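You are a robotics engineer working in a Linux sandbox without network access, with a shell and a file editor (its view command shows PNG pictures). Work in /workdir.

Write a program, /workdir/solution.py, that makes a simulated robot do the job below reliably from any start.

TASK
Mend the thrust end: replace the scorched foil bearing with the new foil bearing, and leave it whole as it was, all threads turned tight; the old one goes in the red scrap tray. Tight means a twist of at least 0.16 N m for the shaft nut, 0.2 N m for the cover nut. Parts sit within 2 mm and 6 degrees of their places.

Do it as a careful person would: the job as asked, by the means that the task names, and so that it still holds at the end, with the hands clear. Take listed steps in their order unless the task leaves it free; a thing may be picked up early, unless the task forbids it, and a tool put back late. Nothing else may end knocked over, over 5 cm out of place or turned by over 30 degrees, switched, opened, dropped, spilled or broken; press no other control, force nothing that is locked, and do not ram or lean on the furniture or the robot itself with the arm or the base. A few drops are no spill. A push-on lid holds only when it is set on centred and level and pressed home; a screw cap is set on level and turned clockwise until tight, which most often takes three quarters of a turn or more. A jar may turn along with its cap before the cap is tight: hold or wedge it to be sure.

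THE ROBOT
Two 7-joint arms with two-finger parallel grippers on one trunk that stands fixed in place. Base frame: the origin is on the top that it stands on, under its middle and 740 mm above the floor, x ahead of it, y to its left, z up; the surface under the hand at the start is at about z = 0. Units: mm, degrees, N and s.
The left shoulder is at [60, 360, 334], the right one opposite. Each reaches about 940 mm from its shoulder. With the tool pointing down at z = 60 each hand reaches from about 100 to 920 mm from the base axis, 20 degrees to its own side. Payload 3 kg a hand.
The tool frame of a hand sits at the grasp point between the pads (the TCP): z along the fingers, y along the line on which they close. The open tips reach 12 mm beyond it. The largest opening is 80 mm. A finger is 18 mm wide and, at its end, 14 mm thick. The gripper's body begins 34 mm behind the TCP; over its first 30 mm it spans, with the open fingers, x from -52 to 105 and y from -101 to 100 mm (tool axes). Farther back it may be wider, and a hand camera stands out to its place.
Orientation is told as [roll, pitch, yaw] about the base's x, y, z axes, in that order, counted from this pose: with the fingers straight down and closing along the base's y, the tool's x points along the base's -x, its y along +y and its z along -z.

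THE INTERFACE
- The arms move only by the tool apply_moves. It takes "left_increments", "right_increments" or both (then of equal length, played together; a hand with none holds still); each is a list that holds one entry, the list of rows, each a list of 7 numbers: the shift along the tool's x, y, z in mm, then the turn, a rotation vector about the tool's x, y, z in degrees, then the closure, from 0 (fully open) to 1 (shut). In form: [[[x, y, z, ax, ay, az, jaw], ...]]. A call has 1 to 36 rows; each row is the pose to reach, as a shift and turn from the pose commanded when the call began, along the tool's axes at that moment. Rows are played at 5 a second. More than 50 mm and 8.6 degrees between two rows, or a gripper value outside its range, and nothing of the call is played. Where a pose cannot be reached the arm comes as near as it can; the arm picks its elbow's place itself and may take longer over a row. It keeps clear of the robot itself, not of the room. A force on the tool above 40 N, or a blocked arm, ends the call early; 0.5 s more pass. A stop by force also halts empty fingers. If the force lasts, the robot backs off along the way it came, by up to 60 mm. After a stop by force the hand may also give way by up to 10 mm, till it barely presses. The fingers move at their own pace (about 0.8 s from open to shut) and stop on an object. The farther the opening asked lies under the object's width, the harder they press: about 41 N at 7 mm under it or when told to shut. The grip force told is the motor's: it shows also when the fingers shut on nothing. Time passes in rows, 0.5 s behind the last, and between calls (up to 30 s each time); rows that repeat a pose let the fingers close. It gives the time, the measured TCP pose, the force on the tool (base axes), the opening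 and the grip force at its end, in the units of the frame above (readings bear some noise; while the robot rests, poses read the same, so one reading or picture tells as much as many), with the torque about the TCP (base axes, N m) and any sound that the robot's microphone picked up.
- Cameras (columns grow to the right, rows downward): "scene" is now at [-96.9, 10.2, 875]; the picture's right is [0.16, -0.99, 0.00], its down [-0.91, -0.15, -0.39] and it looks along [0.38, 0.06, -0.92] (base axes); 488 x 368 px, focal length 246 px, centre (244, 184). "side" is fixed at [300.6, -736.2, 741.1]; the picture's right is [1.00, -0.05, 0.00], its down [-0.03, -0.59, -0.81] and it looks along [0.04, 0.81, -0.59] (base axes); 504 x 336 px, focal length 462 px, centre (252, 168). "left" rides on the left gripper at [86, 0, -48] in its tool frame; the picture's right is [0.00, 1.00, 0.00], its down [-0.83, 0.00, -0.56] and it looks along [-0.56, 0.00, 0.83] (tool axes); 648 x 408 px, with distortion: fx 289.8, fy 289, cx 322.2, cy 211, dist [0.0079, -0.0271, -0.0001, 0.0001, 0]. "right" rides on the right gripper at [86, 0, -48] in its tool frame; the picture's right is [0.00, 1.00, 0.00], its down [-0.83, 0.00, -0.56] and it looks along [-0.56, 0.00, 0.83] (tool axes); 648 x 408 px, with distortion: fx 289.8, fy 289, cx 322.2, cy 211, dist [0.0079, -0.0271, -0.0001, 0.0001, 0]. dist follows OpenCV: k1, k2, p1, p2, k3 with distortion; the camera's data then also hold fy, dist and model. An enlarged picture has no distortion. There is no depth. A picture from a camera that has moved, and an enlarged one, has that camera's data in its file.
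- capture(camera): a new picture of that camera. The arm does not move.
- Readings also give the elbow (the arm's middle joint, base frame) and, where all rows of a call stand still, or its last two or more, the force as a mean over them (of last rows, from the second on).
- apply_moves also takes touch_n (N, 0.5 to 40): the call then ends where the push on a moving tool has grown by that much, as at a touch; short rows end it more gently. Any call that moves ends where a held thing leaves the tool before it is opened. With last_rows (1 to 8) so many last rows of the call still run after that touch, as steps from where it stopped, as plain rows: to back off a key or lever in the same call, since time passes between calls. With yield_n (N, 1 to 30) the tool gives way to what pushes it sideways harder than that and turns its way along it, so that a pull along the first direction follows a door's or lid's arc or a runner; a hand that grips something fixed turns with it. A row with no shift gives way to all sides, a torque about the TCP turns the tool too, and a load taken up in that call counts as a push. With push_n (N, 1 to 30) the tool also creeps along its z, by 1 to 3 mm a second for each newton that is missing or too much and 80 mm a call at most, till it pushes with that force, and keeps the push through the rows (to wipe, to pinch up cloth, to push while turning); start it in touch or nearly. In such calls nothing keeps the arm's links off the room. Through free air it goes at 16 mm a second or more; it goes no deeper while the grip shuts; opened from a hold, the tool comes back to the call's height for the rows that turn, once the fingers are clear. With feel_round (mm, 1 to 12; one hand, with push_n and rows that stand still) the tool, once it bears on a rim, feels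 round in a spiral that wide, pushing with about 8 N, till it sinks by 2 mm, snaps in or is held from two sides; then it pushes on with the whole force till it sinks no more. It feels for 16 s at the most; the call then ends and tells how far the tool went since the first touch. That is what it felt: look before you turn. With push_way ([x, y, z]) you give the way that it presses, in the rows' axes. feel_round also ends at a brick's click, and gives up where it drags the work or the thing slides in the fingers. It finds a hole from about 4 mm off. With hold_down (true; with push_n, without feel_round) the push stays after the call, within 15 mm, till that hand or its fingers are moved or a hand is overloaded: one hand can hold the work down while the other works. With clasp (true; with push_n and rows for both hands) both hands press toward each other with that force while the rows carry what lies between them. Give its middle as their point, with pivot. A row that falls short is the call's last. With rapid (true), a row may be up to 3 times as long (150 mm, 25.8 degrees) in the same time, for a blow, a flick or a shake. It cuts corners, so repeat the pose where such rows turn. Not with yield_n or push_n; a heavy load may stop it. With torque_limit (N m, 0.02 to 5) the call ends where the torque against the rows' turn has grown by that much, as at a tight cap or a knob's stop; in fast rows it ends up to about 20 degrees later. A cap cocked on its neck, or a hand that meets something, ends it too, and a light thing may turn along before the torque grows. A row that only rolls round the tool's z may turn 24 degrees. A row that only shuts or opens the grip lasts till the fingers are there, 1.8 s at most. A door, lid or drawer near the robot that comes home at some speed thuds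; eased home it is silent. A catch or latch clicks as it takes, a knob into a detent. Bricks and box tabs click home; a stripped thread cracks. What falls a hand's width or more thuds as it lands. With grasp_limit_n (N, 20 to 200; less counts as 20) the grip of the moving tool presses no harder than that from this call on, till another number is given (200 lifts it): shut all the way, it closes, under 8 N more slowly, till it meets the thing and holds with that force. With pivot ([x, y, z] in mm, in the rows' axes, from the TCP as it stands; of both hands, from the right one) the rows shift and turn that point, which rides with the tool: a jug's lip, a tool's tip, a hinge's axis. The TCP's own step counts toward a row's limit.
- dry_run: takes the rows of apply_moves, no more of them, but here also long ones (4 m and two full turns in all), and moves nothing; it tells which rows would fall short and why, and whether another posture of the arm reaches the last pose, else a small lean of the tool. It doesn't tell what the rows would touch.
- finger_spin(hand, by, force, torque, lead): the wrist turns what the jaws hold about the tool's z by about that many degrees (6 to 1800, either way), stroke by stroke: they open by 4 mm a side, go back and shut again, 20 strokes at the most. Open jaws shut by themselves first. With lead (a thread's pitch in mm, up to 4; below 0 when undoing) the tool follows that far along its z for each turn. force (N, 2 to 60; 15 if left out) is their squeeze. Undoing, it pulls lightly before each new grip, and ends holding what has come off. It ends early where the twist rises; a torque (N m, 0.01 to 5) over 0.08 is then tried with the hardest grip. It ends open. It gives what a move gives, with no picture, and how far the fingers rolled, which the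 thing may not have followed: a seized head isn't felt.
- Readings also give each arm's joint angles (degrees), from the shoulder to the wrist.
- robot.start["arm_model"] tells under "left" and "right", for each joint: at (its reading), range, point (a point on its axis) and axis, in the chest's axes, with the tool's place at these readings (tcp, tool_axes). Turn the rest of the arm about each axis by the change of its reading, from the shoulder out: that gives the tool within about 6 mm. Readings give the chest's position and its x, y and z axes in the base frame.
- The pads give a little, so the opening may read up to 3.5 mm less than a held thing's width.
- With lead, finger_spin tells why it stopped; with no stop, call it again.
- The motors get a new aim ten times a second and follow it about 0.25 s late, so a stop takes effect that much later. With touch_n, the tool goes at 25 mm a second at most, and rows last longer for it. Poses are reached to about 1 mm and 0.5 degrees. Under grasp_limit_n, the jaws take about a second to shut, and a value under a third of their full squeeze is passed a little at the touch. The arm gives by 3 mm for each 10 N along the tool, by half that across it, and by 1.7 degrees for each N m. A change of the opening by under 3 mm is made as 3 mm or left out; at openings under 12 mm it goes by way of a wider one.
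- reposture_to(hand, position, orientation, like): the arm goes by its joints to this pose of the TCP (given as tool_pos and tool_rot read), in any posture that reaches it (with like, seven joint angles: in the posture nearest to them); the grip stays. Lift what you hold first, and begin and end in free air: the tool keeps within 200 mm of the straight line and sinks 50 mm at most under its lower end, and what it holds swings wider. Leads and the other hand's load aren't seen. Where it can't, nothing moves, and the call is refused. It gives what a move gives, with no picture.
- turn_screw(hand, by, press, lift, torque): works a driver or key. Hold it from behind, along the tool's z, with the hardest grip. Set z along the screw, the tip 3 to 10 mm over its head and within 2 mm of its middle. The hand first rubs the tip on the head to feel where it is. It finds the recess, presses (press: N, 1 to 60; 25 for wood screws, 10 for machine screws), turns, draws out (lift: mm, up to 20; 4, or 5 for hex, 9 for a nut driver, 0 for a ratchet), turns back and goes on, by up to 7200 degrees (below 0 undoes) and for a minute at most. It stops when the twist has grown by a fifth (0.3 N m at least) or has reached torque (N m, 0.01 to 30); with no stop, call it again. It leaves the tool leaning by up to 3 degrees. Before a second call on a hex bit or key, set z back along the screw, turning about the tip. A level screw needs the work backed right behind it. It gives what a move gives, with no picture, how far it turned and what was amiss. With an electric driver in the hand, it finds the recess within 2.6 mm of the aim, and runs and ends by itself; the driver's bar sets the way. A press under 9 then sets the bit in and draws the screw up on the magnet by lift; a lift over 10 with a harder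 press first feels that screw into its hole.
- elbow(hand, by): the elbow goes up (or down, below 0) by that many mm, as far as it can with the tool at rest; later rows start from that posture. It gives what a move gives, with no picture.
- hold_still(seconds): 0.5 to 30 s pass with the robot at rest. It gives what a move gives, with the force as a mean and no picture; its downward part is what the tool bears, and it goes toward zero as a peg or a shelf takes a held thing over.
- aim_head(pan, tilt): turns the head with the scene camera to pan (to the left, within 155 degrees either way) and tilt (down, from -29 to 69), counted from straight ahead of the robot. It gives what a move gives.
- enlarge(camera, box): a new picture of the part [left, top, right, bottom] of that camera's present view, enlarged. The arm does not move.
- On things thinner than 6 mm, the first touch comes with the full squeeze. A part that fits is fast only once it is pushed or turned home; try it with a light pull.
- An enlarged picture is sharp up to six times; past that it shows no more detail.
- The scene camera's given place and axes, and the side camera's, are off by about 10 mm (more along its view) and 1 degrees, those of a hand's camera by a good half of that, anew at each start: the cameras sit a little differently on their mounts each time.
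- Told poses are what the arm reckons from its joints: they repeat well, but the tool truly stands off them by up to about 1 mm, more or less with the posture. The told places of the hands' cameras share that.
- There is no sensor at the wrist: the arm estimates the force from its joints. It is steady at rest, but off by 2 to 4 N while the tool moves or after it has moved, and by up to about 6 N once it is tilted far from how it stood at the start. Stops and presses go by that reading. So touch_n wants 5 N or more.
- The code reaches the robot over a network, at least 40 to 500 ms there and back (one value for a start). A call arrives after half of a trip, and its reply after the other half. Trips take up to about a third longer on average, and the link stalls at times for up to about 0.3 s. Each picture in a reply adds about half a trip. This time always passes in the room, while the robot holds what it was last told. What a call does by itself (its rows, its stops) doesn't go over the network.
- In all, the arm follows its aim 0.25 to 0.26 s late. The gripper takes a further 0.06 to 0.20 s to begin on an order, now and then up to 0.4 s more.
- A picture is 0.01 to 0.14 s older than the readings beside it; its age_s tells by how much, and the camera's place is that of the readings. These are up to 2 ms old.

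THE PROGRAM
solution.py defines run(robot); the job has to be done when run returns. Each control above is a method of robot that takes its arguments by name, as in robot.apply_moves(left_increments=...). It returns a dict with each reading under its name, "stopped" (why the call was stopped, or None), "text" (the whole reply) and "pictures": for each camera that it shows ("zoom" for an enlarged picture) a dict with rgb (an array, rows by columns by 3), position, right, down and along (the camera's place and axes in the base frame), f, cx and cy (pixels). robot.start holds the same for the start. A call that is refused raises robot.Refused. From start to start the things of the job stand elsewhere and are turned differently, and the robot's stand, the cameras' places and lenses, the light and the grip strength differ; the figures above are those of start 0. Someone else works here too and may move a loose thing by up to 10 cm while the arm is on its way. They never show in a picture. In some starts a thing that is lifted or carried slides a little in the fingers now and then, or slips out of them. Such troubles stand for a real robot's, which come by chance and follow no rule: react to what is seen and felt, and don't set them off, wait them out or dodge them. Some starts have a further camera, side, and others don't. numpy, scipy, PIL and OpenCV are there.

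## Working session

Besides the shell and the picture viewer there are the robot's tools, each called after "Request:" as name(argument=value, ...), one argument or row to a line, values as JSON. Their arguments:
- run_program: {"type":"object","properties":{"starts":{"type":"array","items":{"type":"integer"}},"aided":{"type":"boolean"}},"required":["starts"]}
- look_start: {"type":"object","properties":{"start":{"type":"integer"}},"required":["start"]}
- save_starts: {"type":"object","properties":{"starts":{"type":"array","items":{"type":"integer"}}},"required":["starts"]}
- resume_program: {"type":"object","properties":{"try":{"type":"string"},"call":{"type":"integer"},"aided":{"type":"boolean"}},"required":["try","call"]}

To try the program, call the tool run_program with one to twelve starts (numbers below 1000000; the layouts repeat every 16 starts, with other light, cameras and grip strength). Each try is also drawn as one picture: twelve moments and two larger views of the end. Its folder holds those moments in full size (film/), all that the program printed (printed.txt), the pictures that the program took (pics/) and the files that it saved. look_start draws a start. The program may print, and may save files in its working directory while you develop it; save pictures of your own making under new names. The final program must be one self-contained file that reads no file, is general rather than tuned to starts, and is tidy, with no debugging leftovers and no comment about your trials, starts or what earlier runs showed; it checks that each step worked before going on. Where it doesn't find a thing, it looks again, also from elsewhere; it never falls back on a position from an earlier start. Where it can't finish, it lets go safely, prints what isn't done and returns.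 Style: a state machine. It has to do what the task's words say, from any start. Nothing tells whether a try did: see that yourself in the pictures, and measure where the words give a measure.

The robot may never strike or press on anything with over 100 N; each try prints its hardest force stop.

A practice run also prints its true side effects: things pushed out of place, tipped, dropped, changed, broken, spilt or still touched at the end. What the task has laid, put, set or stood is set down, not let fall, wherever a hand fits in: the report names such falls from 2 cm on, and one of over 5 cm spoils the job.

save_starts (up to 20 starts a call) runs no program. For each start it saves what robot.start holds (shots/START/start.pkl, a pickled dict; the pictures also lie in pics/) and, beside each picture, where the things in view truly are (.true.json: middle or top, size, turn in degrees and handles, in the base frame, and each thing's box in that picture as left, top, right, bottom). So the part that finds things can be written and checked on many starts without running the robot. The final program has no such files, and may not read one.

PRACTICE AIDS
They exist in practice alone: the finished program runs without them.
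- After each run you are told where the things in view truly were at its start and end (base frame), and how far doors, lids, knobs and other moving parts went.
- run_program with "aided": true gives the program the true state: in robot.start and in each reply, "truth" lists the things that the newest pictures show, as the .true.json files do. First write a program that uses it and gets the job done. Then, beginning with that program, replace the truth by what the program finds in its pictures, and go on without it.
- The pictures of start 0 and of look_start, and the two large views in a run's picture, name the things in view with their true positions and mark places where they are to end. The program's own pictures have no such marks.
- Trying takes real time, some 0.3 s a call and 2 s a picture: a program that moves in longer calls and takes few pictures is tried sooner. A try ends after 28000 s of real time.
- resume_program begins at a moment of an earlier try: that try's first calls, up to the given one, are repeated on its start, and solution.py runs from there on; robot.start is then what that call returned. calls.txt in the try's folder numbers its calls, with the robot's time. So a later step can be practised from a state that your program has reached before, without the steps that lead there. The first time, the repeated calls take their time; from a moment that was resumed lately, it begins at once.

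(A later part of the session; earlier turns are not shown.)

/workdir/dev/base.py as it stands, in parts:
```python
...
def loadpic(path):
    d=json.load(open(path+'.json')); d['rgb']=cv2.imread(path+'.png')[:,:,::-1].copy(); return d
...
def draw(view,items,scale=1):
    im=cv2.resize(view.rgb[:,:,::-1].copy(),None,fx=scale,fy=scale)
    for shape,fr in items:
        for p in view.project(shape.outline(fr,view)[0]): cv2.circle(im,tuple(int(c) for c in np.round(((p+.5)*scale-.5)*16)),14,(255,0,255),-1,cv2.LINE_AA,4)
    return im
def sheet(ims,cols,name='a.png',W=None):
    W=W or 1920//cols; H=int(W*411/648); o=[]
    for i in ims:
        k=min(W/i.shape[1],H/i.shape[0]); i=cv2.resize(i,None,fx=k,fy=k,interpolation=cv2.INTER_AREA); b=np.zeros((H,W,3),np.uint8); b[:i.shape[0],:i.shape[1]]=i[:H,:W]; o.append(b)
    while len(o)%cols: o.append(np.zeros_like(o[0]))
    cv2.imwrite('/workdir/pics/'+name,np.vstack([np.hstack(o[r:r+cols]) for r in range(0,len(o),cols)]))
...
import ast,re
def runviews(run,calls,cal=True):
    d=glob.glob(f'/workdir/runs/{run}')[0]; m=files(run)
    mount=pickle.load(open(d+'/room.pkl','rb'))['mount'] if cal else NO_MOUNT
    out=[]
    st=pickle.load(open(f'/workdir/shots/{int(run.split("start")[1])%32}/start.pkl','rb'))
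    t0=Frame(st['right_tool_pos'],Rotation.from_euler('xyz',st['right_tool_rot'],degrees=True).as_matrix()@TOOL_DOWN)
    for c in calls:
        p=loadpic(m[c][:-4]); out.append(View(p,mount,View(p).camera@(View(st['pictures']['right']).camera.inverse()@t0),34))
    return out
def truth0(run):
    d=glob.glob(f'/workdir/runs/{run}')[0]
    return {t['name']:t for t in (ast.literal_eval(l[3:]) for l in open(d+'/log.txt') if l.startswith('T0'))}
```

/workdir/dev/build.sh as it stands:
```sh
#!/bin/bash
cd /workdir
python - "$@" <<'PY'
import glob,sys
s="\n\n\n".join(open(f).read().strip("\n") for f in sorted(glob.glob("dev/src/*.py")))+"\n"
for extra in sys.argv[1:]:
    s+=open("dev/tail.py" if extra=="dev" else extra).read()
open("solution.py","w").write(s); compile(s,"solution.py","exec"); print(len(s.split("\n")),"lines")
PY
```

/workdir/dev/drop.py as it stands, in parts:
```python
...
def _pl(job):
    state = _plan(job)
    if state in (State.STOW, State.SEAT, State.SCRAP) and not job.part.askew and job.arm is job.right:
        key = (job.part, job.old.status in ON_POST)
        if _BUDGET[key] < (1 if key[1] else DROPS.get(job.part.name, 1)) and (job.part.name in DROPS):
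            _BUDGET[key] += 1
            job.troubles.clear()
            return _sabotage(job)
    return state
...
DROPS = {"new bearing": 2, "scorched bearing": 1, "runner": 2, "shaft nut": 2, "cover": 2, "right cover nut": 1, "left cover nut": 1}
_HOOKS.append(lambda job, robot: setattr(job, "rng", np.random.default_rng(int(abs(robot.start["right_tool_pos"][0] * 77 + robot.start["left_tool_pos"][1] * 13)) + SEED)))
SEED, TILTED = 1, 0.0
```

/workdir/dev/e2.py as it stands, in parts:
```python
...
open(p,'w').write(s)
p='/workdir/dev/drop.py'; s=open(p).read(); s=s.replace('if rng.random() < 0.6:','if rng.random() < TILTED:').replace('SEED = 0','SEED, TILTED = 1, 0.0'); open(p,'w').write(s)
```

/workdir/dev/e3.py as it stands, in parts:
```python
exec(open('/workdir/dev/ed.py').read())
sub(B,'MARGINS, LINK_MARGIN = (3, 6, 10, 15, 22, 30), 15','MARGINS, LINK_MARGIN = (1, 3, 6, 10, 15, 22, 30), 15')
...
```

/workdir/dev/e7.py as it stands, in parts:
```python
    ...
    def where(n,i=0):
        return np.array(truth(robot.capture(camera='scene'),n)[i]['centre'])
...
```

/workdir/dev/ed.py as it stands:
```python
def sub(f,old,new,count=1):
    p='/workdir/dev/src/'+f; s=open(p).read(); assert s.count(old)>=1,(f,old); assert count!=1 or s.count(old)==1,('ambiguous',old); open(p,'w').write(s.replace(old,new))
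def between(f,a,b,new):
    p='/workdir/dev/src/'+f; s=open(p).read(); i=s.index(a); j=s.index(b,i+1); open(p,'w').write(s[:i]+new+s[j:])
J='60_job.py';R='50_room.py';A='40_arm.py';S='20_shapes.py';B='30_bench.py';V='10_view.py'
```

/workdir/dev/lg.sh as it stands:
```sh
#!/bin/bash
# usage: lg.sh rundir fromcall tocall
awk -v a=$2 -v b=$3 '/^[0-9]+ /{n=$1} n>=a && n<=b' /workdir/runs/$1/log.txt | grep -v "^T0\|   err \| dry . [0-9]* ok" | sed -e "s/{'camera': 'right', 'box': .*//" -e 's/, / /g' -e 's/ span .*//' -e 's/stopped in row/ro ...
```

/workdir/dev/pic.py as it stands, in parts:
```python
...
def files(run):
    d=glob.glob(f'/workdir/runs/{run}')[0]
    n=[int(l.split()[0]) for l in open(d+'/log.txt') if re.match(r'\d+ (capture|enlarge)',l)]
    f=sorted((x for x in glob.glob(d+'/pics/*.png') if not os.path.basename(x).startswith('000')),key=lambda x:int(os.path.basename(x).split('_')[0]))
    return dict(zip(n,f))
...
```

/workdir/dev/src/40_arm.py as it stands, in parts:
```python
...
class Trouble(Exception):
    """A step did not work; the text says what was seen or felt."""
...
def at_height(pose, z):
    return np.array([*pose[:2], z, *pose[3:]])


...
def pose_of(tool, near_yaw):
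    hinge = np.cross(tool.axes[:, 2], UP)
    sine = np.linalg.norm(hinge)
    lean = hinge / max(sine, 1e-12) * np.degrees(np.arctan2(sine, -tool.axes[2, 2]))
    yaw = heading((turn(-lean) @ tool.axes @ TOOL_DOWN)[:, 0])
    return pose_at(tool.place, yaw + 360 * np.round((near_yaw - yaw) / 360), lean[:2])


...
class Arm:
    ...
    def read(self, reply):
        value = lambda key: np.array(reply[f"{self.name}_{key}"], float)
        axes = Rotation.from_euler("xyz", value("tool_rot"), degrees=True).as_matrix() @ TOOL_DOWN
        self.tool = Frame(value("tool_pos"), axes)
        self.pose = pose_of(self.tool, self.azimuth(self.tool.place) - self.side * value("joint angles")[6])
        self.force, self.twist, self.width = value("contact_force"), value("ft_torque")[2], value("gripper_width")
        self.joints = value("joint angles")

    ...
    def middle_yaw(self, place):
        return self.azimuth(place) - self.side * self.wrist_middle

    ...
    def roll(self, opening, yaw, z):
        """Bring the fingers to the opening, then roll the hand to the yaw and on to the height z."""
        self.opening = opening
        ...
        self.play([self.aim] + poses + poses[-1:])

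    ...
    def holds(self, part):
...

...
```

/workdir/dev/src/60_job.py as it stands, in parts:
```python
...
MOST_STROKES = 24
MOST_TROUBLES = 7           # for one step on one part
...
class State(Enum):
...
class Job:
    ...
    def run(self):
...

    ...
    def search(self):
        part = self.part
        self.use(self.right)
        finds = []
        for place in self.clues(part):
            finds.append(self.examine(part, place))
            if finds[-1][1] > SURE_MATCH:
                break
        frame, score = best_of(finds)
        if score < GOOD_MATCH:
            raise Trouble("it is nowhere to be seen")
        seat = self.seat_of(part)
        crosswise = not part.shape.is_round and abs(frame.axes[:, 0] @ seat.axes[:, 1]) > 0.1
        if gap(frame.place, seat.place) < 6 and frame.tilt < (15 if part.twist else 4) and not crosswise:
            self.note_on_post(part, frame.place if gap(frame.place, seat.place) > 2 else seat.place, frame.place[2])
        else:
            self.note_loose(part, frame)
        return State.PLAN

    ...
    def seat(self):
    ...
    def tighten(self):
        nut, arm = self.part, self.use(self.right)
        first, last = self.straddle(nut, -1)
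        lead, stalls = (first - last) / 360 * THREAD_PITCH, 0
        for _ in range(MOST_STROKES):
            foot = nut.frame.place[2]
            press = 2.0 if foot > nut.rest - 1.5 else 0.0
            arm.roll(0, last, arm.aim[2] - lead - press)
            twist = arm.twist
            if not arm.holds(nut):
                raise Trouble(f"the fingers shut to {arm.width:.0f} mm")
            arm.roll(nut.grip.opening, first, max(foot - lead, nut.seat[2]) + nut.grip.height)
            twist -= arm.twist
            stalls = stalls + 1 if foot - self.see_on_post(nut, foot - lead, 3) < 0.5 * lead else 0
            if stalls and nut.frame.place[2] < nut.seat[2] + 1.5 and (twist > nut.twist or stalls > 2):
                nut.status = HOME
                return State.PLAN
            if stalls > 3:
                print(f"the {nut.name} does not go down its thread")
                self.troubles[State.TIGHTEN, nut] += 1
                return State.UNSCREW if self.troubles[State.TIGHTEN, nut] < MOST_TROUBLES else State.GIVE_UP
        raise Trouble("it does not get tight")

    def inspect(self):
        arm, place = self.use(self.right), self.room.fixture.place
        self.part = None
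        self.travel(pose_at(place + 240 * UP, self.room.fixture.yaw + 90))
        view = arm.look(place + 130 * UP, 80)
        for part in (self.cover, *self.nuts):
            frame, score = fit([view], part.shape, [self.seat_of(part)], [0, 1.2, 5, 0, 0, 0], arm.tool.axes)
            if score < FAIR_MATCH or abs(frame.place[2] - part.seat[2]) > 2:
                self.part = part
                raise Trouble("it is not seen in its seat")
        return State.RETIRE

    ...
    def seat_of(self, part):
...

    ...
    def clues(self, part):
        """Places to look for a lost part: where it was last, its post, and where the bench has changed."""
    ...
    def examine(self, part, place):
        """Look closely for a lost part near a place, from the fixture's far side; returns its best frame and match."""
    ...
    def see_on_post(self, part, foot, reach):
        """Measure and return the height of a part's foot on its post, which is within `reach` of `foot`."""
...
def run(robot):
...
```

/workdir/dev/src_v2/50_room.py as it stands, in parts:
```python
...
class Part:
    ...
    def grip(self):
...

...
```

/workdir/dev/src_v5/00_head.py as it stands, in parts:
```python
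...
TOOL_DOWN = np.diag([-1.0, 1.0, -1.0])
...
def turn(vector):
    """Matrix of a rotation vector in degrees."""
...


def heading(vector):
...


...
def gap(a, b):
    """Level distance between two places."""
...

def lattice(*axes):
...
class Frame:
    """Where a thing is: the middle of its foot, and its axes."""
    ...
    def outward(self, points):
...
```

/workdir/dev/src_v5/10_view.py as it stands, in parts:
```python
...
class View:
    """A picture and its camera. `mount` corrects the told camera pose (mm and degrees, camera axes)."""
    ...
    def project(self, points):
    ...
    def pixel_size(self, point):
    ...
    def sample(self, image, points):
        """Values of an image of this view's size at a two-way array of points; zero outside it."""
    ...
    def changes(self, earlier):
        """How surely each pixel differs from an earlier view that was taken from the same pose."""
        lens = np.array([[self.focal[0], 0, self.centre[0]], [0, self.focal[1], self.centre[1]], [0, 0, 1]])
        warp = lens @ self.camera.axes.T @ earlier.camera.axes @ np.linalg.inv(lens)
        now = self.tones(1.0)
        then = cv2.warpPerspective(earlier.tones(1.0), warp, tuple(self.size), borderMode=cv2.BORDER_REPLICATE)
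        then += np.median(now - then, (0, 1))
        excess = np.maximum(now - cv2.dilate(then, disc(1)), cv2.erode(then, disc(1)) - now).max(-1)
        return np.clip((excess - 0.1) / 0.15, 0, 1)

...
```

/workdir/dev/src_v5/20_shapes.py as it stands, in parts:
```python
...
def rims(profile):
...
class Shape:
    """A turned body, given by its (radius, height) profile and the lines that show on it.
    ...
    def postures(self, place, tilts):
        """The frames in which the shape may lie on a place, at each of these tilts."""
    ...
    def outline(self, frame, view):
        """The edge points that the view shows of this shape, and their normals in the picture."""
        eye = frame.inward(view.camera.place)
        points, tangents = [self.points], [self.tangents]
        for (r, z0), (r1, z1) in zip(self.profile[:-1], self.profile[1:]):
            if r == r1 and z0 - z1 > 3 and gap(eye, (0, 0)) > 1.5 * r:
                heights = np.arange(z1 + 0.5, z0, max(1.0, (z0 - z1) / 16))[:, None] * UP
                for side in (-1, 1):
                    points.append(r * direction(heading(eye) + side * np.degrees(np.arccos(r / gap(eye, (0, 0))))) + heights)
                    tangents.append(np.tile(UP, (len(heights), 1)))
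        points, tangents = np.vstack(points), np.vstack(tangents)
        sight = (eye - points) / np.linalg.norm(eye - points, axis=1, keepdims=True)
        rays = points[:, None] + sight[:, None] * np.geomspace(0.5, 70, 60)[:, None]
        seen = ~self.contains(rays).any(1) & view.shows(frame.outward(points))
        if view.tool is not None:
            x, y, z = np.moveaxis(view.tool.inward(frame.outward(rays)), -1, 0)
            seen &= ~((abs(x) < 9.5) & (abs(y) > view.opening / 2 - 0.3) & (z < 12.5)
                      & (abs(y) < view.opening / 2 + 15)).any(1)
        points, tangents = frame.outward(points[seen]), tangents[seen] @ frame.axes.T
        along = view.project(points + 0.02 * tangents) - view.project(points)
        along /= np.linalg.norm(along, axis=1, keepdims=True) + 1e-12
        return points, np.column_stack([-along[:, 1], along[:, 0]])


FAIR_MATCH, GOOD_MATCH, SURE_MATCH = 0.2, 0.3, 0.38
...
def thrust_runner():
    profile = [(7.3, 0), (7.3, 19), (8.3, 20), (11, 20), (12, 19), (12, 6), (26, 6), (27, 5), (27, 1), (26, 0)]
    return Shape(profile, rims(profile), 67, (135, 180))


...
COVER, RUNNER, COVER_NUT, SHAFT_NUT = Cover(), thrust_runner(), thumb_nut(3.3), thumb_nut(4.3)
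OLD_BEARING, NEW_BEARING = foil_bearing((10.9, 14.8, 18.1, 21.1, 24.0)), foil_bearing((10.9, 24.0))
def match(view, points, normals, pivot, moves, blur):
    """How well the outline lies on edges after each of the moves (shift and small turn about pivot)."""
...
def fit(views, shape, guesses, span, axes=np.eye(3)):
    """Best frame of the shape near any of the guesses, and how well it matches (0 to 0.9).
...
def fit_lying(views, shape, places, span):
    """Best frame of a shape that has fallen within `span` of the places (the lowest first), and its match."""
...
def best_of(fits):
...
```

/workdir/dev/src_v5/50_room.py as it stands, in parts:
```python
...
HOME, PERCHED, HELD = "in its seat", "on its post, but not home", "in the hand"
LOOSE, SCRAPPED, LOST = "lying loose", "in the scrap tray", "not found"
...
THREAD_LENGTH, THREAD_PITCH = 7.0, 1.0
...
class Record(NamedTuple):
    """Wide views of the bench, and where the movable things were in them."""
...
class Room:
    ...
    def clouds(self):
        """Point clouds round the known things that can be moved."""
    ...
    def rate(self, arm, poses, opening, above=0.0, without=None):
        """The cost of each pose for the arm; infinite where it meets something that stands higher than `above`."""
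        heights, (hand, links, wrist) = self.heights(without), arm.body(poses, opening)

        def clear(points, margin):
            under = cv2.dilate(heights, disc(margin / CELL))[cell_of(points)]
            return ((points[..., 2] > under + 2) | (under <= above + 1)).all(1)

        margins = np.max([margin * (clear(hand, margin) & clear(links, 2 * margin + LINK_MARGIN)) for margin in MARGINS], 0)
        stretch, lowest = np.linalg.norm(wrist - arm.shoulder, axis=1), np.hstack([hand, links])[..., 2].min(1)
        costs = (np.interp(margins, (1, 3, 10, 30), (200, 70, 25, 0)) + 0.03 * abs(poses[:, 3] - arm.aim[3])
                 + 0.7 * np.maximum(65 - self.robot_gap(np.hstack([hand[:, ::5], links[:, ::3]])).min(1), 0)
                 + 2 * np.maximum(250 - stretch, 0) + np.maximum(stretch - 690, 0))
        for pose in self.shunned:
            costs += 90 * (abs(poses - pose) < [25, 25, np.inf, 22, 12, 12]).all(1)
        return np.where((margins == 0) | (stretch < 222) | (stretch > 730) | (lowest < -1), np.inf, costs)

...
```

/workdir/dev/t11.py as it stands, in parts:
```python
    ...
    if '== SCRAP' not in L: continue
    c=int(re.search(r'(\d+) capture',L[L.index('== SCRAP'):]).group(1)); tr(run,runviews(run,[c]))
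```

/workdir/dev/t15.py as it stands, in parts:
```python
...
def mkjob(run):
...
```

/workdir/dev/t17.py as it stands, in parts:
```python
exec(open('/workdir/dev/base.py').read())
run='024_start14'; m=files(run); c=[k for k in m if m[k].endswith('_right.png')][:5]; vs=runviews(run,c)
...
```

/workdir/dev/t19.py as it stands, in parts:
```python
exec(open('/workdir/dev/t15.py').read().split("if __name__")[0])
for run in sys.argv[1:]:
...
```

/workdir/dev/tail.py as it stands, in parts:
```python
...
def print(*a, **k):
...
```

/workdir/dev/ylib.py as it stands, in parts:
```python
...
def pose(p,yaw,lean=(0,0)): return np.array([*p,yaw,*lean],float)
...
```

```bash
cd /workdir; grep -n "^== RECORD" -A45 runs/026_start32/log.txt | grep capture | cut -d- -f2 | awk '{printf $1" "}'; dev/lg.sh 026_start32 356 404 | grep capture | awk '{printf $1" "}'; echo; dev/lg.sh 026_start32 580 941 400 | grep "LIES\|GRASP\|^==\|!!" | cut -c1-90 | head -32; python - <<'E'
exec(open('/workdir/dev/base.py').read())
L=open('/workdir/runs/026_start32/log.txt').read(); m=files('026_start32')
a=[int(x) for x in re.findall(r'\n(\d+) capture',L[L.index('== RECORD'):])][:7]
i=L.index('== SEARCH shaft'); b=[int(x) for x in re.findall(r'\n(\d+) capture',L[i:])][:7]
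ims=[]
for k in (3,4,5):
    A,B=View(loadpic(m[a[k]][:-4])),View(loadpic(m[b[k]][:-4])); c=B.changes(A)
    ims+=[A.rgb[:,:,::-1],B.rgb[:,:,::-1],(np.dstack([c]*3)*255).astype(np.uint8)]
sheet(ims,3,W=520)
E
```

```text
169 173 177 181 185 189 193 379 383 387 391 395 399 403 
 GRASP right [ 512.37 -381.04 16.09 160.2 10.16 28.23] (14.5 25 34) 1.5s
== STOW shaft nut t 1245.1 real 1113
== SEARCH shaft nut t 1261.6 real 1130
!! search (shaft nut): it is nowhere to be seen
== RECOVER shaft nut t 1413.5 real 1262
== SEARCH shaft nut t 1422.8 real 1267
LIES shaft(512,-391,13)t90
== FETCH shaft nut t 1567.5 real 1389
 GRASP right [ 509.33 -390.09 17.9 -10.45 -1.81 -9.83] (14.5 25 34) 0.5s
== STOW shaft nut t 1595.4 real 1408
== SEARCH shaft nut t 1608.7 real 1421
LIES shaft(519,-384,7)t0
== FETCH shaft nut t 1619.8 real 1430
 GRASP right [ 519.39 -384.46 14.5 175. -0. -0. ] (14.5 25 34) 0.5s
== SEAT shaft nut t 1636.2 real 1442
== TIGHTEN shaft nut t 1649.0 real 1459
== FETCH cover t 1723.5 real 1529
 GRASP right [370.09 140.11 73. 90. -0. 0. ] (73 25.5 42) 0.6s
== SEAT cover t 1754.0 real 1551
== FETCH right cover nut t 1770.7 real 1568
 GRASP right [ 379.2 -110.14 14.5 10. -0. 0. ] (14.5 25 34) 0.5s
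== SEAT right cover nut t 1788.0 real 1582
== TIGHTEN right cover nut t 1806.7 real 1603
== FETCH left cover nut t 1890.8 real 1695
 GRASP right [399.31 0.68 14.5 -25. 0. 0. ] (14.5 25 34) 0.4s
== SEAT left cover nut t 1913.5 real 1712
== TIGHTEN left cover nut t 1927.3 real 1730
== INSPECT left cover nut t 2020.5 real 1830
== RETIRE t 2030.1 real 1836
!! The bearing is replaced and all threads are tight.
```

View /workdir/pics/a.png

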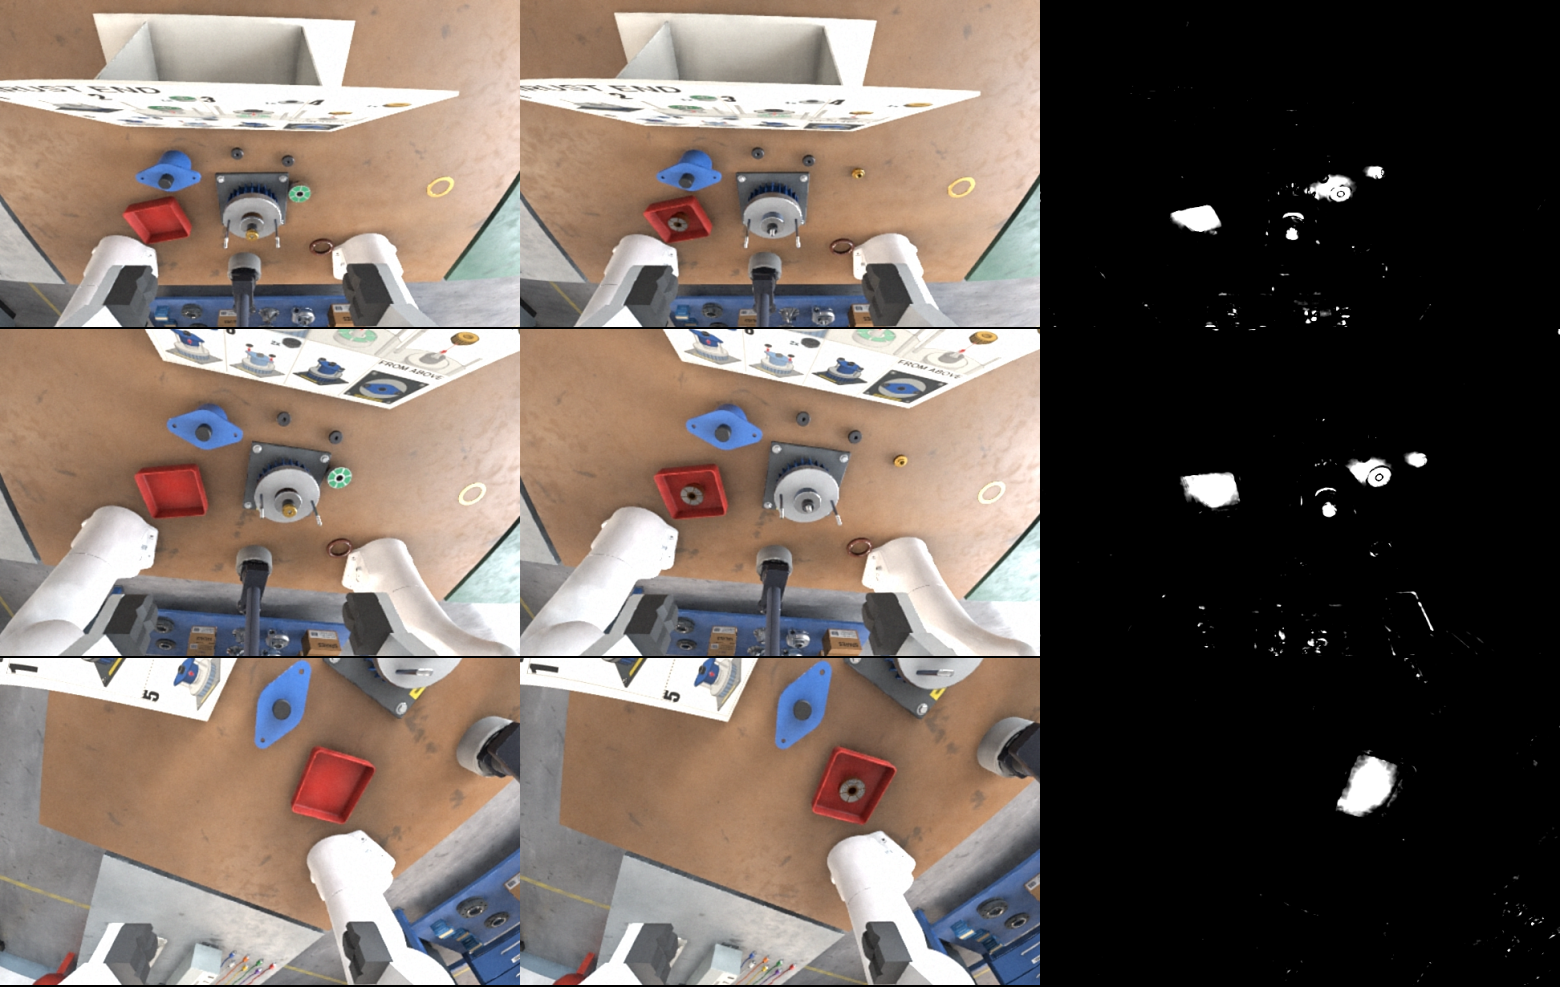

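```bash
cd /workdir; python - <<'E'
exec(open('dev/ed.py').read())
s=open('dev/base.py').read()
s=s[:s.index('def runviews')]+'''def runviews(run,calls,arm='right'):
    """Views of these calls with the run's mount and the logged tool pose."""
    d=glob.glob(f'/workdir/runs/{run}')[0]; m=files(run); mount=pickle.load(open(d+'/room.pkl','rb'))['mount']; out={}
    for l in open(d+'/log.txt'):
        g=re.match(r'\\d+ t=\\S+ r .* p (\\[.*?\\]) (\\[.*?\\]) F .* w (\\S+)',l)
        if g: pose=pose_of(Frame(eval(g[1]),Rotation.from_euler('xyz',eval(g[2]),degrees=True).as_matrix()@TOOL_DOWN),0); w=float(g[3])
        g=re.match(r'(\\d+) (capture|enlarge)',l)
        if g and int(g[1]) in calls: out[int(g[1])]=View(loadpic(m[int(g[1])][:-4]),mount,pose,w)
    return [out[c] for c in calls]
def exams(run):
    """(calls, place, result line) of each examine in a run."""
    T=open(glob.glob(f'/workdir/runs/{run}')[0]+'/log.txt').read()
    for g in re.finditer(r'   examine \\[(.*?)\\](.*?)   EXAM ([^\\n]*)',T,re.S):
        yield [int(x) for x in re.findall(r'\\n(\\d+) enlarge',g[2])][-2:], np.array(g[1].split(),float), g[3]
'''+s[s.index('def truth0'):]
open('dev/base.py','w').write(s)
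E
python - <<'E'
exec(open('/workdir/dev/base.py').read())
ims=[]
for calls,place,res in exams('026_start32'):
    if gap(place,(510,-380))<20 and 'nut' in res and len(ims)<12:
        vs=runviews('026_start32',calls); f,sc=fit_lying(vs,SHAFT_NUT,[at_height(place,0)],16)
        fl=Frame(f.outward(2*SHAFT_NUT.middle),f.axes@turn([180,0,0])); g,s2=fit(vs,SHAFT_NUT,[fl],[8,8,0,0,0,10])
        print(calls,res,'|',f.outward(SHAFT_NUT.middle),round(f.tilt),round(heading(f.axes[:,2])),round(sc,2),'flipped',g.outward(SHAFT_NUT.middle),round(heading(g.axes[:,2])),round(s2,2))
        if round(f.tilt)<150: ims+=[draw(v,[(SHAFT_NUT,f)])[60:-60,130:-130] for v in vs]
sheet(ims[:8],4,W=400)
E
```

```text
[437, 440] nut 0.33 true [ 507.11 -383.29   12.98] 90 | [ 507.12 -383.29   12.98] 90 -20 0.32 flipped [ 511.55 -384.49   12.98] 157 0.29
[495, 498] nut 0.34 true [ 506.41 -383.12   12.98] 90 | [ 506.41 -383.12   12.98] 90 -21 0.34 flipped [ 511.1  -384.96   12.98] 158 0.3
[524, 527] nut 0.38 true [ 509.75 -380.23    6.72] 179 | [ 509.73 -380.21    6.7 ] 179 172 0.38 flipped [ 509.74 -380.12    6.7 ] -8 0.31
[576, 579] nut 0.39 true [ 510.02 -380.19    7.5 ] 180 | [ 510.02 -380.19    7.5 ] 180 -90 0.39 flipped [ 510.08 -380.13    7.5 ] 89 0.31
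[599, 602] nut 0.30 true [ 512.59 -390.6    12.98] 90 | [ 512.58 -390.6    12.98] 90 168 0.3 flipped [ 507.71 -389.58   12.98] -11 0.27
[673, 676] nut 0.33 true [ 512.15 -390.61   12.98] 90 | [ 512.15 -390.61   12.98] 90 170 0.33 flipped [ 507.22 -389.68   12.98] -10 0.28
[763, 766] nut 0.43 true [ 519.39 -384.46    7.5 ] 0 | [ 519.37 -384.44    7.5 ] 0 0 0.43 flipped [ 519.45 -384.42    7.5 ] -92 0.25
```

View /workdir/pics/a.png

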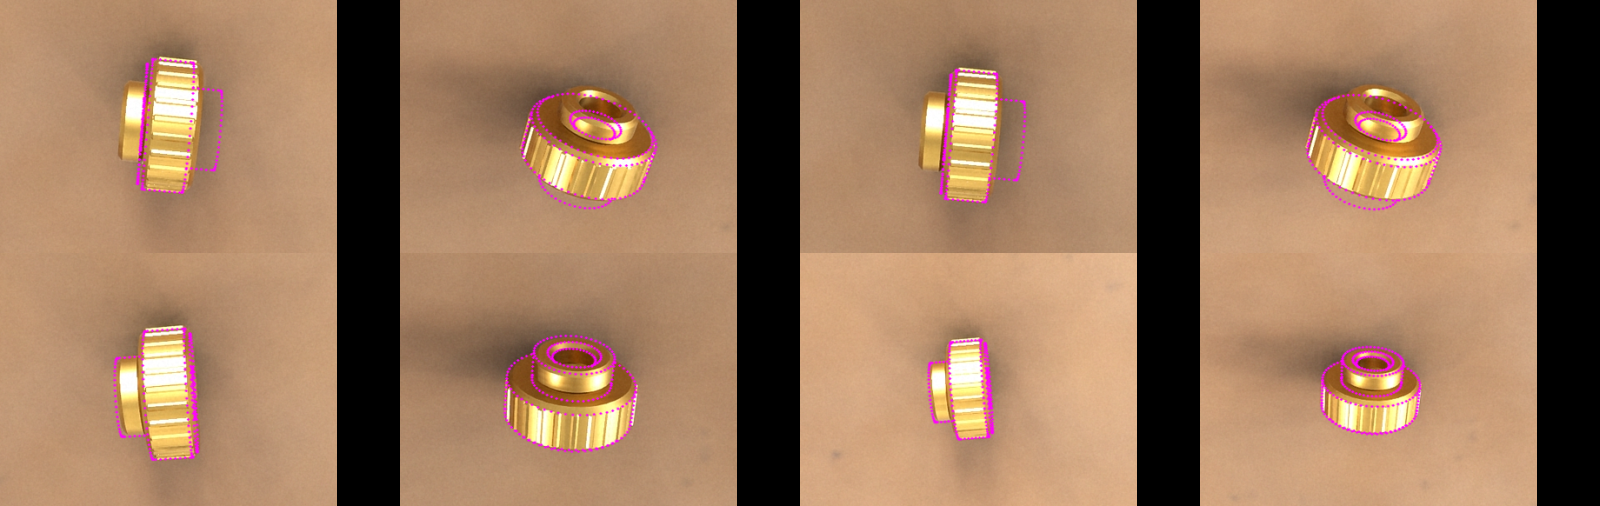

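```bash
cd /workdir; cat > dev/t20.py <<'E'
exec(open('/workdir/dev/base.py').read())
cases=[]
for run in ['026_start32','026_start41','025_start0','025_start3','025_start7','025_start5','025_start14']:
    seen=set()
    for calls,place,res in exams(run):
        w=res.split(); 
        if w[0]=='nut' and float(w[1])>0.29 and int(w[-1]) in(90,180,179):
            mid=np.array(re.search(r'\[(.*)\]',res)[1].split(),float); key=(tuple(np.round(mid[:2]/4)),w[-1])
            if key in seen or mid[2]>20: continue
            seen.add(key); vs=runviews(run,calls); brass=np.mean([v.sample(v.rgb.astype(np.float32),mid[None,None]+lattice([-6,0,6],[-6,0,6],[0])[None]).mean() for v in vs])>110
            cases.append((run,calls,vs,mid,int(w[-1]),4.3 if brass else 3.3))
def nut(bore,h=6,c2=0,rb=8,c1=0,c0=1):
    p=[(bore+c0,0),(bore,1),(bore,14),(bore+1,15),(12,15),(13,14),(13,h+c2)]+[(13-c2,h)]*(c2>0)+[(rb,h)]+[(rb,c1)]*(c1>0)+[(rb-c1,0)]
    return Shape(p,rims(p),32,(50,90,180))
if __name__=='__main__':
  best=dict(h=5,c2=1,rb=8,c1=1,c0=1); fr=[]
  for run,calls,vs,mid,t,bore in cases:
    f,sc=fit_lying(vs,nut(bore,**best),[at_height(mid,0)],8); f0,s0=fit_lying(vs,nut(bore),[at_height(mid,0)],8); fr.append(f); print(run,calls,bore,round(f.tilt),round(heading(f.axes[:,2])),round(sc,2),'old',round(heading(f0.axes[:,2])),round(s0,2))
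  for key,vals in dict(h=(4,4.5,5,5.5,6),c2=(0,.5,.8,1,1.3),rb=(7.5,7.75,8,8.25),c1=(0,.5,.8,1,1.3),c0=(.5,1,1.5)).items():
    sc=[np.mean([fit(c[2],nut(c[5],**{**best,key:v}),[f],[.6,.6,.6,0,0,2])[1] for c,f in zip(cases,fr)]) for v in vals]; best[key]=vals[np.argmax(sc)]; print(key,vals,np.round(sc,3).tolist())
E
timeout 560 python dev/t20.py
```

```text
026_start32 [414, 417] 4.3 180 -90 0.44 old -97 0.39
026_start32 [437, 440] 4.3 90 159 0.37 old -20 0.33
026_start32 [524, 527] 4.3 180 -96 0.43 old 179 0.38
026_start32 [576, 579] 4.3 180 -90 0.45 old -90 0.39
026_start32 [599, 602] 4.3 90 169 0.34 old 170 0.3
026_start41 [460, 463] 4.3 90 84 0.34 old 84 0.33
026_start41 [493, 496] 3.3 90 -80 0.34 old -80 0.3
026_start41 [559, 562] 4.3 90 -112 0.4 old -112 0.36
025_start0 [121, 124] 3.3 90 50 0.42 old 49 0.34
025_start3 [87, 90] 3.3 90 -171 0.44 old -172 0.38
025_start3 [122, 125] 3.3 90 -172 0.39 old -171 0.33
025_start7 [83, 86] 3.3 90 -91 0.4 old -91 0.34
025_start7 [118, 121] 3.3 90 -91 0.44 old -91 0.36
025_start5 [197, 200] 3.3 180 -90 0.42 old -88 0.39
025_start14 [165, 168] 3.3 179 73 0.46 old 82 0.44
025_start14 [326, 329] 4.3 179 170 0.48 old -38 0.45
h (4, 4.5, 5, 5.5, 6) [0.392, 0.407, 0.428, 0.391, 0.369]
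c2 (0, 0.5, 0.8, 1, 1.3) [0.399, 0.395, 0.419, 0.428, 0.413]
rb (7.5, 7.75, 8, 8.25) [0.394, 0.415, 0.428, 0.411]
c1 (0, 0.5, 0.8, 1, 1.3) [0.402, 0.402, 0.423, 0.428, 0.409]
c0 (0.5, 1, 1.5) [0.416, 0.428, 0.412]
```

```bash
cd /workdir; python - <<'E'
exec(open('dev/ed.py').read())
between(S,'    profile = [(bore + 1, 0)','    return Shape(profile, rims(profile), 32','''    profile = [(bore + 1, 0), (bore, 1), (bore, 14), (bore + 1, 15), (12, 15), (13, 14), (13, 6), (12, 5), (8, 5), (8, 1), (7, 0)]
''')
E
cat > dev/t21.py <<'E'
exec(open('/workdir/dev/base.py').read())
C={'bearing':[], 'runner':[], 'cover':[]}
for d in sorted(glob.glob('/workdir/runs/02[56]_start*')):
    run=d.split('/')[-1]; seen=set()
    if run=='025_start7': continue
    for calls,place,res in exams(run):
        w=res.split()
        if w[0] in C and float(w[1])>0.315 and int(w[-1])>50 and len(calls)==2:
            mid=np.array(re.search(r'\[(.*)\]',res)[1].split(),float); key=(tuple(np.round(mid[:2]/8)),w[-1])
            if key in seen or mid[2]>45 or len(C[w[0]])>5: continue
            try: vs=runviews(run,calls)
            except Exception: continue
            seen.add(key); C[w[0]].append((run,calls,vs,mid,int(w[-1])))
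ims=[]
for name,shape in (('bearing',OLD_BEARING),('runner',RUNNER),('cover',COVER)):
    for run,calls,vs,mid,t in C[name][:(6 if name=='bearing' else 2)]:
        f,sc=fit(vs,shape,shape.postures(at_height(mid,0),[min(shape.tilts,key=lambda x:abs(x-t))]),[6,6,0,0,0,10]); f,sc=fit(vs,shape,[f],[2,2,2,4,4,2]); print(name,run,calls,round(f.tilt),round(sc,2))
        ims.append(draw(vs[0],[(shape,f)])[20:-20,70:-70])
sheet(ims,5,W=390)
E
timeout 560 python dev/t21.py
```

```text
bearing 025_start0 [441, 444] 65 0.43
bearing 025_start1 [714, 717] 64 0.37
bearing 025_start1 [749, 752] 179 0.46
bearing 025_start1 [809, 812] 180 0.43
bearing 025_start1 [856, 859] 65 0.5
bearing 025_start1 [1768, 1771] 173 0.44
runner 025_start4 [407, 410] 136 0.39
cover 025_start0 [257, 260] 90 0.48
cover 025_start1 [531, 534] 136 0.55
```

View /workdir/pics/a.png

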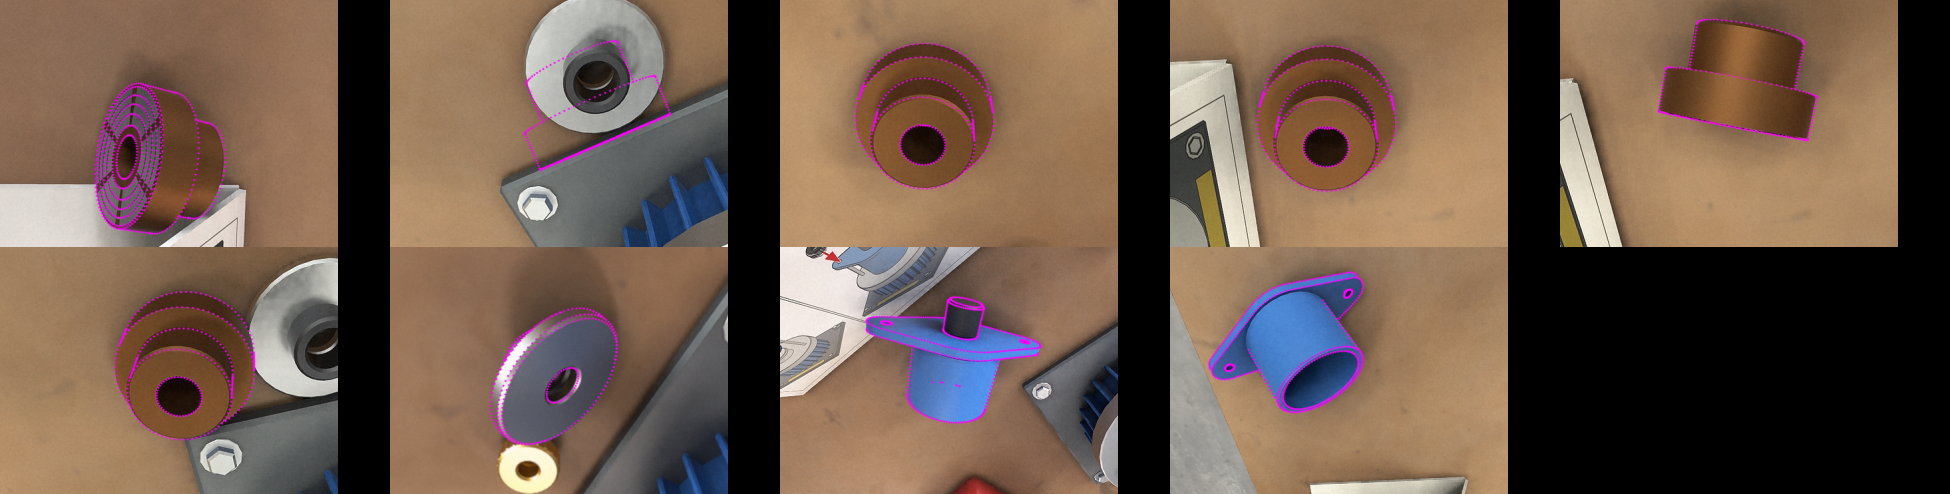

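```bash
cd /workdir; cat > dev/t22.py <<'E'
exec(open('/workdir/dev/base.py').read())
cases=[('025_start1',[714,717],OLD_BEARING,(343,-88,0),'F'),('025_start7',[403,406],OLD_BEARING,(383,-111,0),'F'),('025_start5',[216,219],COVER,(393,-52,0),'F'),('025_start9',[86,89],COVER_NUT,(355,-42,70),'F'),
('025_start4',[484,487],OLD_BEARING,(322,201,4),'F'),('025_start4',[478,481],OLD_BEARING,(417,-144,0),'T'),('025_start0',[441,444],OLD_BEARING,(481,-211,0),'T'),('025_start1',[856,859],OLD_BEARING,(454,-169,0),'T'),
('026_start32',[437,440],SHAFT_NUT,(510,-380,0),'T'),('026_start32',[599,602],SHAFT_NUT,(510,-385,0),'T'),('026_start41',[460,463],SHAFT_NUT,(518,111,0),'T'),('025_start0',[121,124],COVER_NUT,(209,-129,0),'T'),('025_start4',[407,410],RUNNER,(285,-109,0),'T'),('025_start0',[257,260],COVER,(416,78,0),'T')]
o=[]
for run,calls,shape,place,lab in cases:
    m=files(run); calls=[min(k for k in m if k>=c) for c in calls]
    f,sc=fit_lying(runviews(run,calls),shape,[np.array(place,float)],max(16,.45*shape.radius)); o.append(f'{lab}{sc:.2f}/{f.tilt:.0f}/{heading(f.axes[:,2]):.0f}')
print(*o)
E
python dev/t22.py; python - <<'E'
exec(open('dev/ed.py').read())
sub(S,'''        along = view.project(points + 0.02 * tangents) - view.project(points)
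''','''        cells = np.round(view.project(points) * view.pixel_size(frame.place) / 0.7) @ [1, 4096]
        apart = np.sort(np.unique(cells, return_index=True)[1])
        points, tangents = points[apart], tangents[apart]
        along = view.project(points + 0.02 * tangents) - view.project(points)
''')
sub(S,'''        """The edge points that the view shows of this shape, and their normals in the picture."""''','''        """The edge points that the view shows apart from each other, and their normals in the picture."""''')
sub(S,'profile = [(7.3, 0), (7.3, 19), (8.3, 20)','profile = [(8.3, 0), (7.3, 1), (7.3, 19), (8.3, 20)')
E
python dev/t22.py
```

```text
F0.33/64/90 F0.14/77/173 F0.25/86/-6 F0.17/90/-40 F0.07/65/-123 T0.36/180/-88 T0.41/65/-23 T0.49/65/70 T0.37/90/159 T0.34/90/169 T0.34/90/84 T0.42/90/49 T0.37/135/-83 T0.43/90/-50
F0.24/172/177 F0.15/65/177 F0.23/88/-6 F0.15/90/-39 F0.09/65/-34 T0.37/180/-97 T0.41/65/-23 T0.49/65/70 T0.38/90/159 T0.36/90/169 T0.36/90/84 T0.44/90/50 T0.41/137/-83 T0.45/90/-50
```

```bash
cd /workdir; python - <<'E'
exec(open('dev/ed.py').read())
sub(V,'''        return np.clip((excess - 0.1) / 0.15, 0, 1)''','''        shade = ((now - then).max(-1) < 0) & ((now - then).min(-1) > -0.7) & (np.ptp(now - then, axis=-1) < 0.15)
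        return np.clip((excess - 0.1) / 0.15, 0, 1) * np.where(shade, 0.4, 1).astype(np.float32)''')
sub(V,'''        """How surely each pixel differs from an earlier view that was taken from the same pose."""''','''        """How surely each pixel differs from an earlier view from the same pose; what may be shade counts less."""''')
sub(J,'''        finds = []
        for place in self.clues(part):
            finds.append(self.examine(part, place))
            if finds[-1][1] > SURE_MATCH:
                break
        frame, score = best_of(finds)
''','''        finds = []
        for place in self.clues(part):
            finds.append(self.examine(part, place))
            frame, score = best_of(finds)
            if score > (GOOD_MATCH if np.linalg.norm(frame.place - part.frame.place) < 20 else SURE_MATCH):
                break
''')
sub(R,'''        costs = (np.interp(margins, (1, 3, 10, 30), (200, 70, 25, 0)) + 0.03 * abs(poses[:, 3] - arm.aim[3])
''','''        costs = (np.interp(margins, (1, 3, 10, 30), (200, 70, 25, 0)) + 0.02 * abs(poses[:, 3] - arm.aim[3])
                 + 0.12 * np.maximum(abs(poses[:, 3] - arm.middle_yaw(poses[0])) - 50, 0)
''')
between(J,'        lead, stalls = (first - last)','    def inspect(self):','''        lead, twists = (first - last) / 360 * THREAD_PITCH, []       # of the last strokes that took it no lower
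        for _ in range(MOST_STROKES):
            foot = nut.frame.place[2]
            press = 2.0 if foot > nut.rest - 1.5 else 0.0
            arm.roll(0, last, arm.aim[2] - lead - press)
            twist = arm.twist
            if not arm.holds(nut):
                raise Trouble(f"the fingers shut to {arm.width:.0f} mm")
            arm.roll(nut.grip.opening, first, max(foot - lead, nut.seat[2]) + nut.grip.height)
            stalled = foot - self.see_on_post(nut, foot - lead, 3) < 0.5 * lead
            twists = twists + [twist - arm.twist] if stalled else []
            if len(twists) > 1 and nut.frame.place[2] < nut.seat[2] + 1.5 and (max(twists) > nut.twist or len(twists) > 3):
                nut.status = HOME
                return State.PLAN
            if len(twists) > 3:
                print(f"the {nut.name} does not go down its thread")
                self.troubles[State.TIGHTEN, nut] += 1
                return State.UNSCREW if self.troubles[State.TIGHTEN, nut] < MOST_TROUBLES else State.GIVE_UP
        raise Trouble("it does not get tight")

''')
sub(J,'abs(frame.place[2] - part.seat[2]) > 2:','abs(frame.place[2] - part.seat[2]) > 3:')
E
python - <<'E'
exec(open('/workdir/dev/t15.py').read().split("if __name__")[0])
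run='026_start32'; j=mkjob(run); R=j.room
A=runviews(run,[169,173,177,181,185,189,193]); B=runviews(run,[379,383,387,391,395,399,403])
for p,pl in zip(j.strip_order[:3],[(379,-110),(399,0),(370,140)]): p.frame=Frame((*pl,0)); p.status=LOOSE
rec=Record(A,R.clouds()); j.old.frame=Frame((205,212,4)); j.old.status=SCRAPPED; j.new.frame=j.seat_of(j.new); j.new.status=HOME; j.shaft_nut.status=LOST
_p=peaks
def peaks(*a):
    r=_p(*a); print([(p[:2].tolist(),round(float(v),2)) for p,v in r]); return r
R.changes(rec,B,SHAFT_NUT)
E
dev/lg.sh 026_start41 409 640 400 | grep "LIES\|GRASP\|^==\|!!" | cut -c1-100 | head -24; dev/lg.sh 026_start41 544 553 200 | grep -v "truth\|enlarge" | sed 's/ q \[.*//'
```

```text
[([342.5, -220.0], 0.98), ([305.0, -92.5], 0.96), ([337.5, -242.5], 0.36), ([285.0, -105.0], 0.54)]
!! seat (shaft nut): the held thing left the tool
== RECOVER shaft nut t 841.5 real 818
== SEARCH shaft nut t 845.7 real 820
!! MOVED red scrap tray [346.0 134.0 18.0] [345.0 137.0 18.0]
LIES shaft(518,111,13)t90
== FETCH shaft nut t 967.4 real 923
 GRASP right [511.49 112.78 16.86 -0.93 -0.16 -10. ] (14.5 25 34) 1.4s
== STOW shaft nut t 986.5 real 939
== SEARCH shaft nut t 1006.5 real 977
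LIES shaft(164,138,13)t90
== FETCH shaft nut t 1107.4 real 1065
 GRASP right [164.08 134.84 17.9 95.39 9.96 0.94] (14.5 25 34) 1.5s
== STOW shaft nut t 1128.3 real 1082
!! stow (shaft nut): the held thing left the tool
== RECOVER shaft nut t 1132.9 real 1087
== SEARCH shaft nut t 1137.0 real 1090
LIES shaft(159,141,13)t90
== FETCH shaft nut t 1236.1 real 1175
 GRASP right [157.31 136.6 17.31 68.23 27.86 -11.13] (14.5 25 34) 1.5s
== STOW shaft nut t 1257.9 real 1193
== SEARCH shaft nut t 1271.5 real 1211
LIES shaft(166,144,8)t0
== FETCH shaft nut t 1281.0 real 1221
 GRASP right [166.43 143.78 14.5 80. -0. 0. ] (14.5 25 34) 0.5s
 fit SHAFT_NUT [162.81 145.09 12.98] yaw 9.5 tilt 90.0 score 0.41 moved [0.52 0.04 0. ] g1 0.1s
545 t=1120.1 r n=4 p [164.5 135.2 56.0] [0.1 -9.9 94.5] F [-1.2 0.1 1.2] Tz 0.04 w 33.8 g 0.1
 fit SHAFT_NUT [162.51 145.21 12.98] yaw 10.2 tilt 90.0 score 0.44 moved [-0.3 0.13 0. ] g1 0.1s
547 t=1121.6 r n=2 p [164.5 135.2 56.1] [0.1 -9.9 95.0] F [-0.8 -0.1 0.3] Tz 0.07 w 33.8 g 0.1
548 t=1125.5 r n=16 {'touch_n': 8} p [164.1 135.0 17.8] [0.1 -9.9 95.0] F [-1.4 -0.6 2.1] Tz 0.19 w 33.8 g 0.0
549 t=1126.8 r n=2 p [164.2 135.1 18.0] [0.1 -9.9 95.0] F [-1.3 -0.6 2.6] Tz 0.19 w 24.7 g 45.7
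550 t=1128.3 r n=4 p [164.1 134.8 33.2] [0.1 -9.9 95.0] F [0.8 -0.4 -1.5] Tz -0.13 w 24.7 g 44.8
== STOW shaft nut t 1128.3 real 1082
552 t=1132.9 r n=18 p [162.4 141.1 58.7] [5.1 43.5 56.6] F [-0.9 -0.4 -0.1] Tz 0.08 w 0.0 g 35.1 ['row 14 the held thing left the tool
!! stow (shaft nut): the held thing left the tool
== RECOVER shaft nut t 1132.9 real 1087
553 t=1134.1 r n=0 {'seconds': 0.5} p [162.3 141.1 58.3] [5.2 43.5 56.9] F [-1.1 -0.6 -0.7] Tz 0.07 w 0.0 g 34.7
```

```bash
cd /workdir; python - <<'E'
p='dev/drop.py'; s=open(p).read()
s=s.replace('(1 if key[1] else DROPS.get(job.part.name, 1))','(job.part.name in STRIP if key[1] else DROPS.get(job.part.name, 1))')
import re
s=re.sub(r'DROPS = \{.*\}','DROPS = {"new bearing": 1, "runner": 1, "cover": 1, "left cover nut": 1}; STRIP = ["cover"]; _CAP = 2500',s)
s=s.replace('SEED, TILTED = 1, 0.0','SEED, TILTED = 2, 0.4')
open(p,'w').write(s)
E
dev/build.sh dev dev/drop.py
```

```text
1847 lines
```

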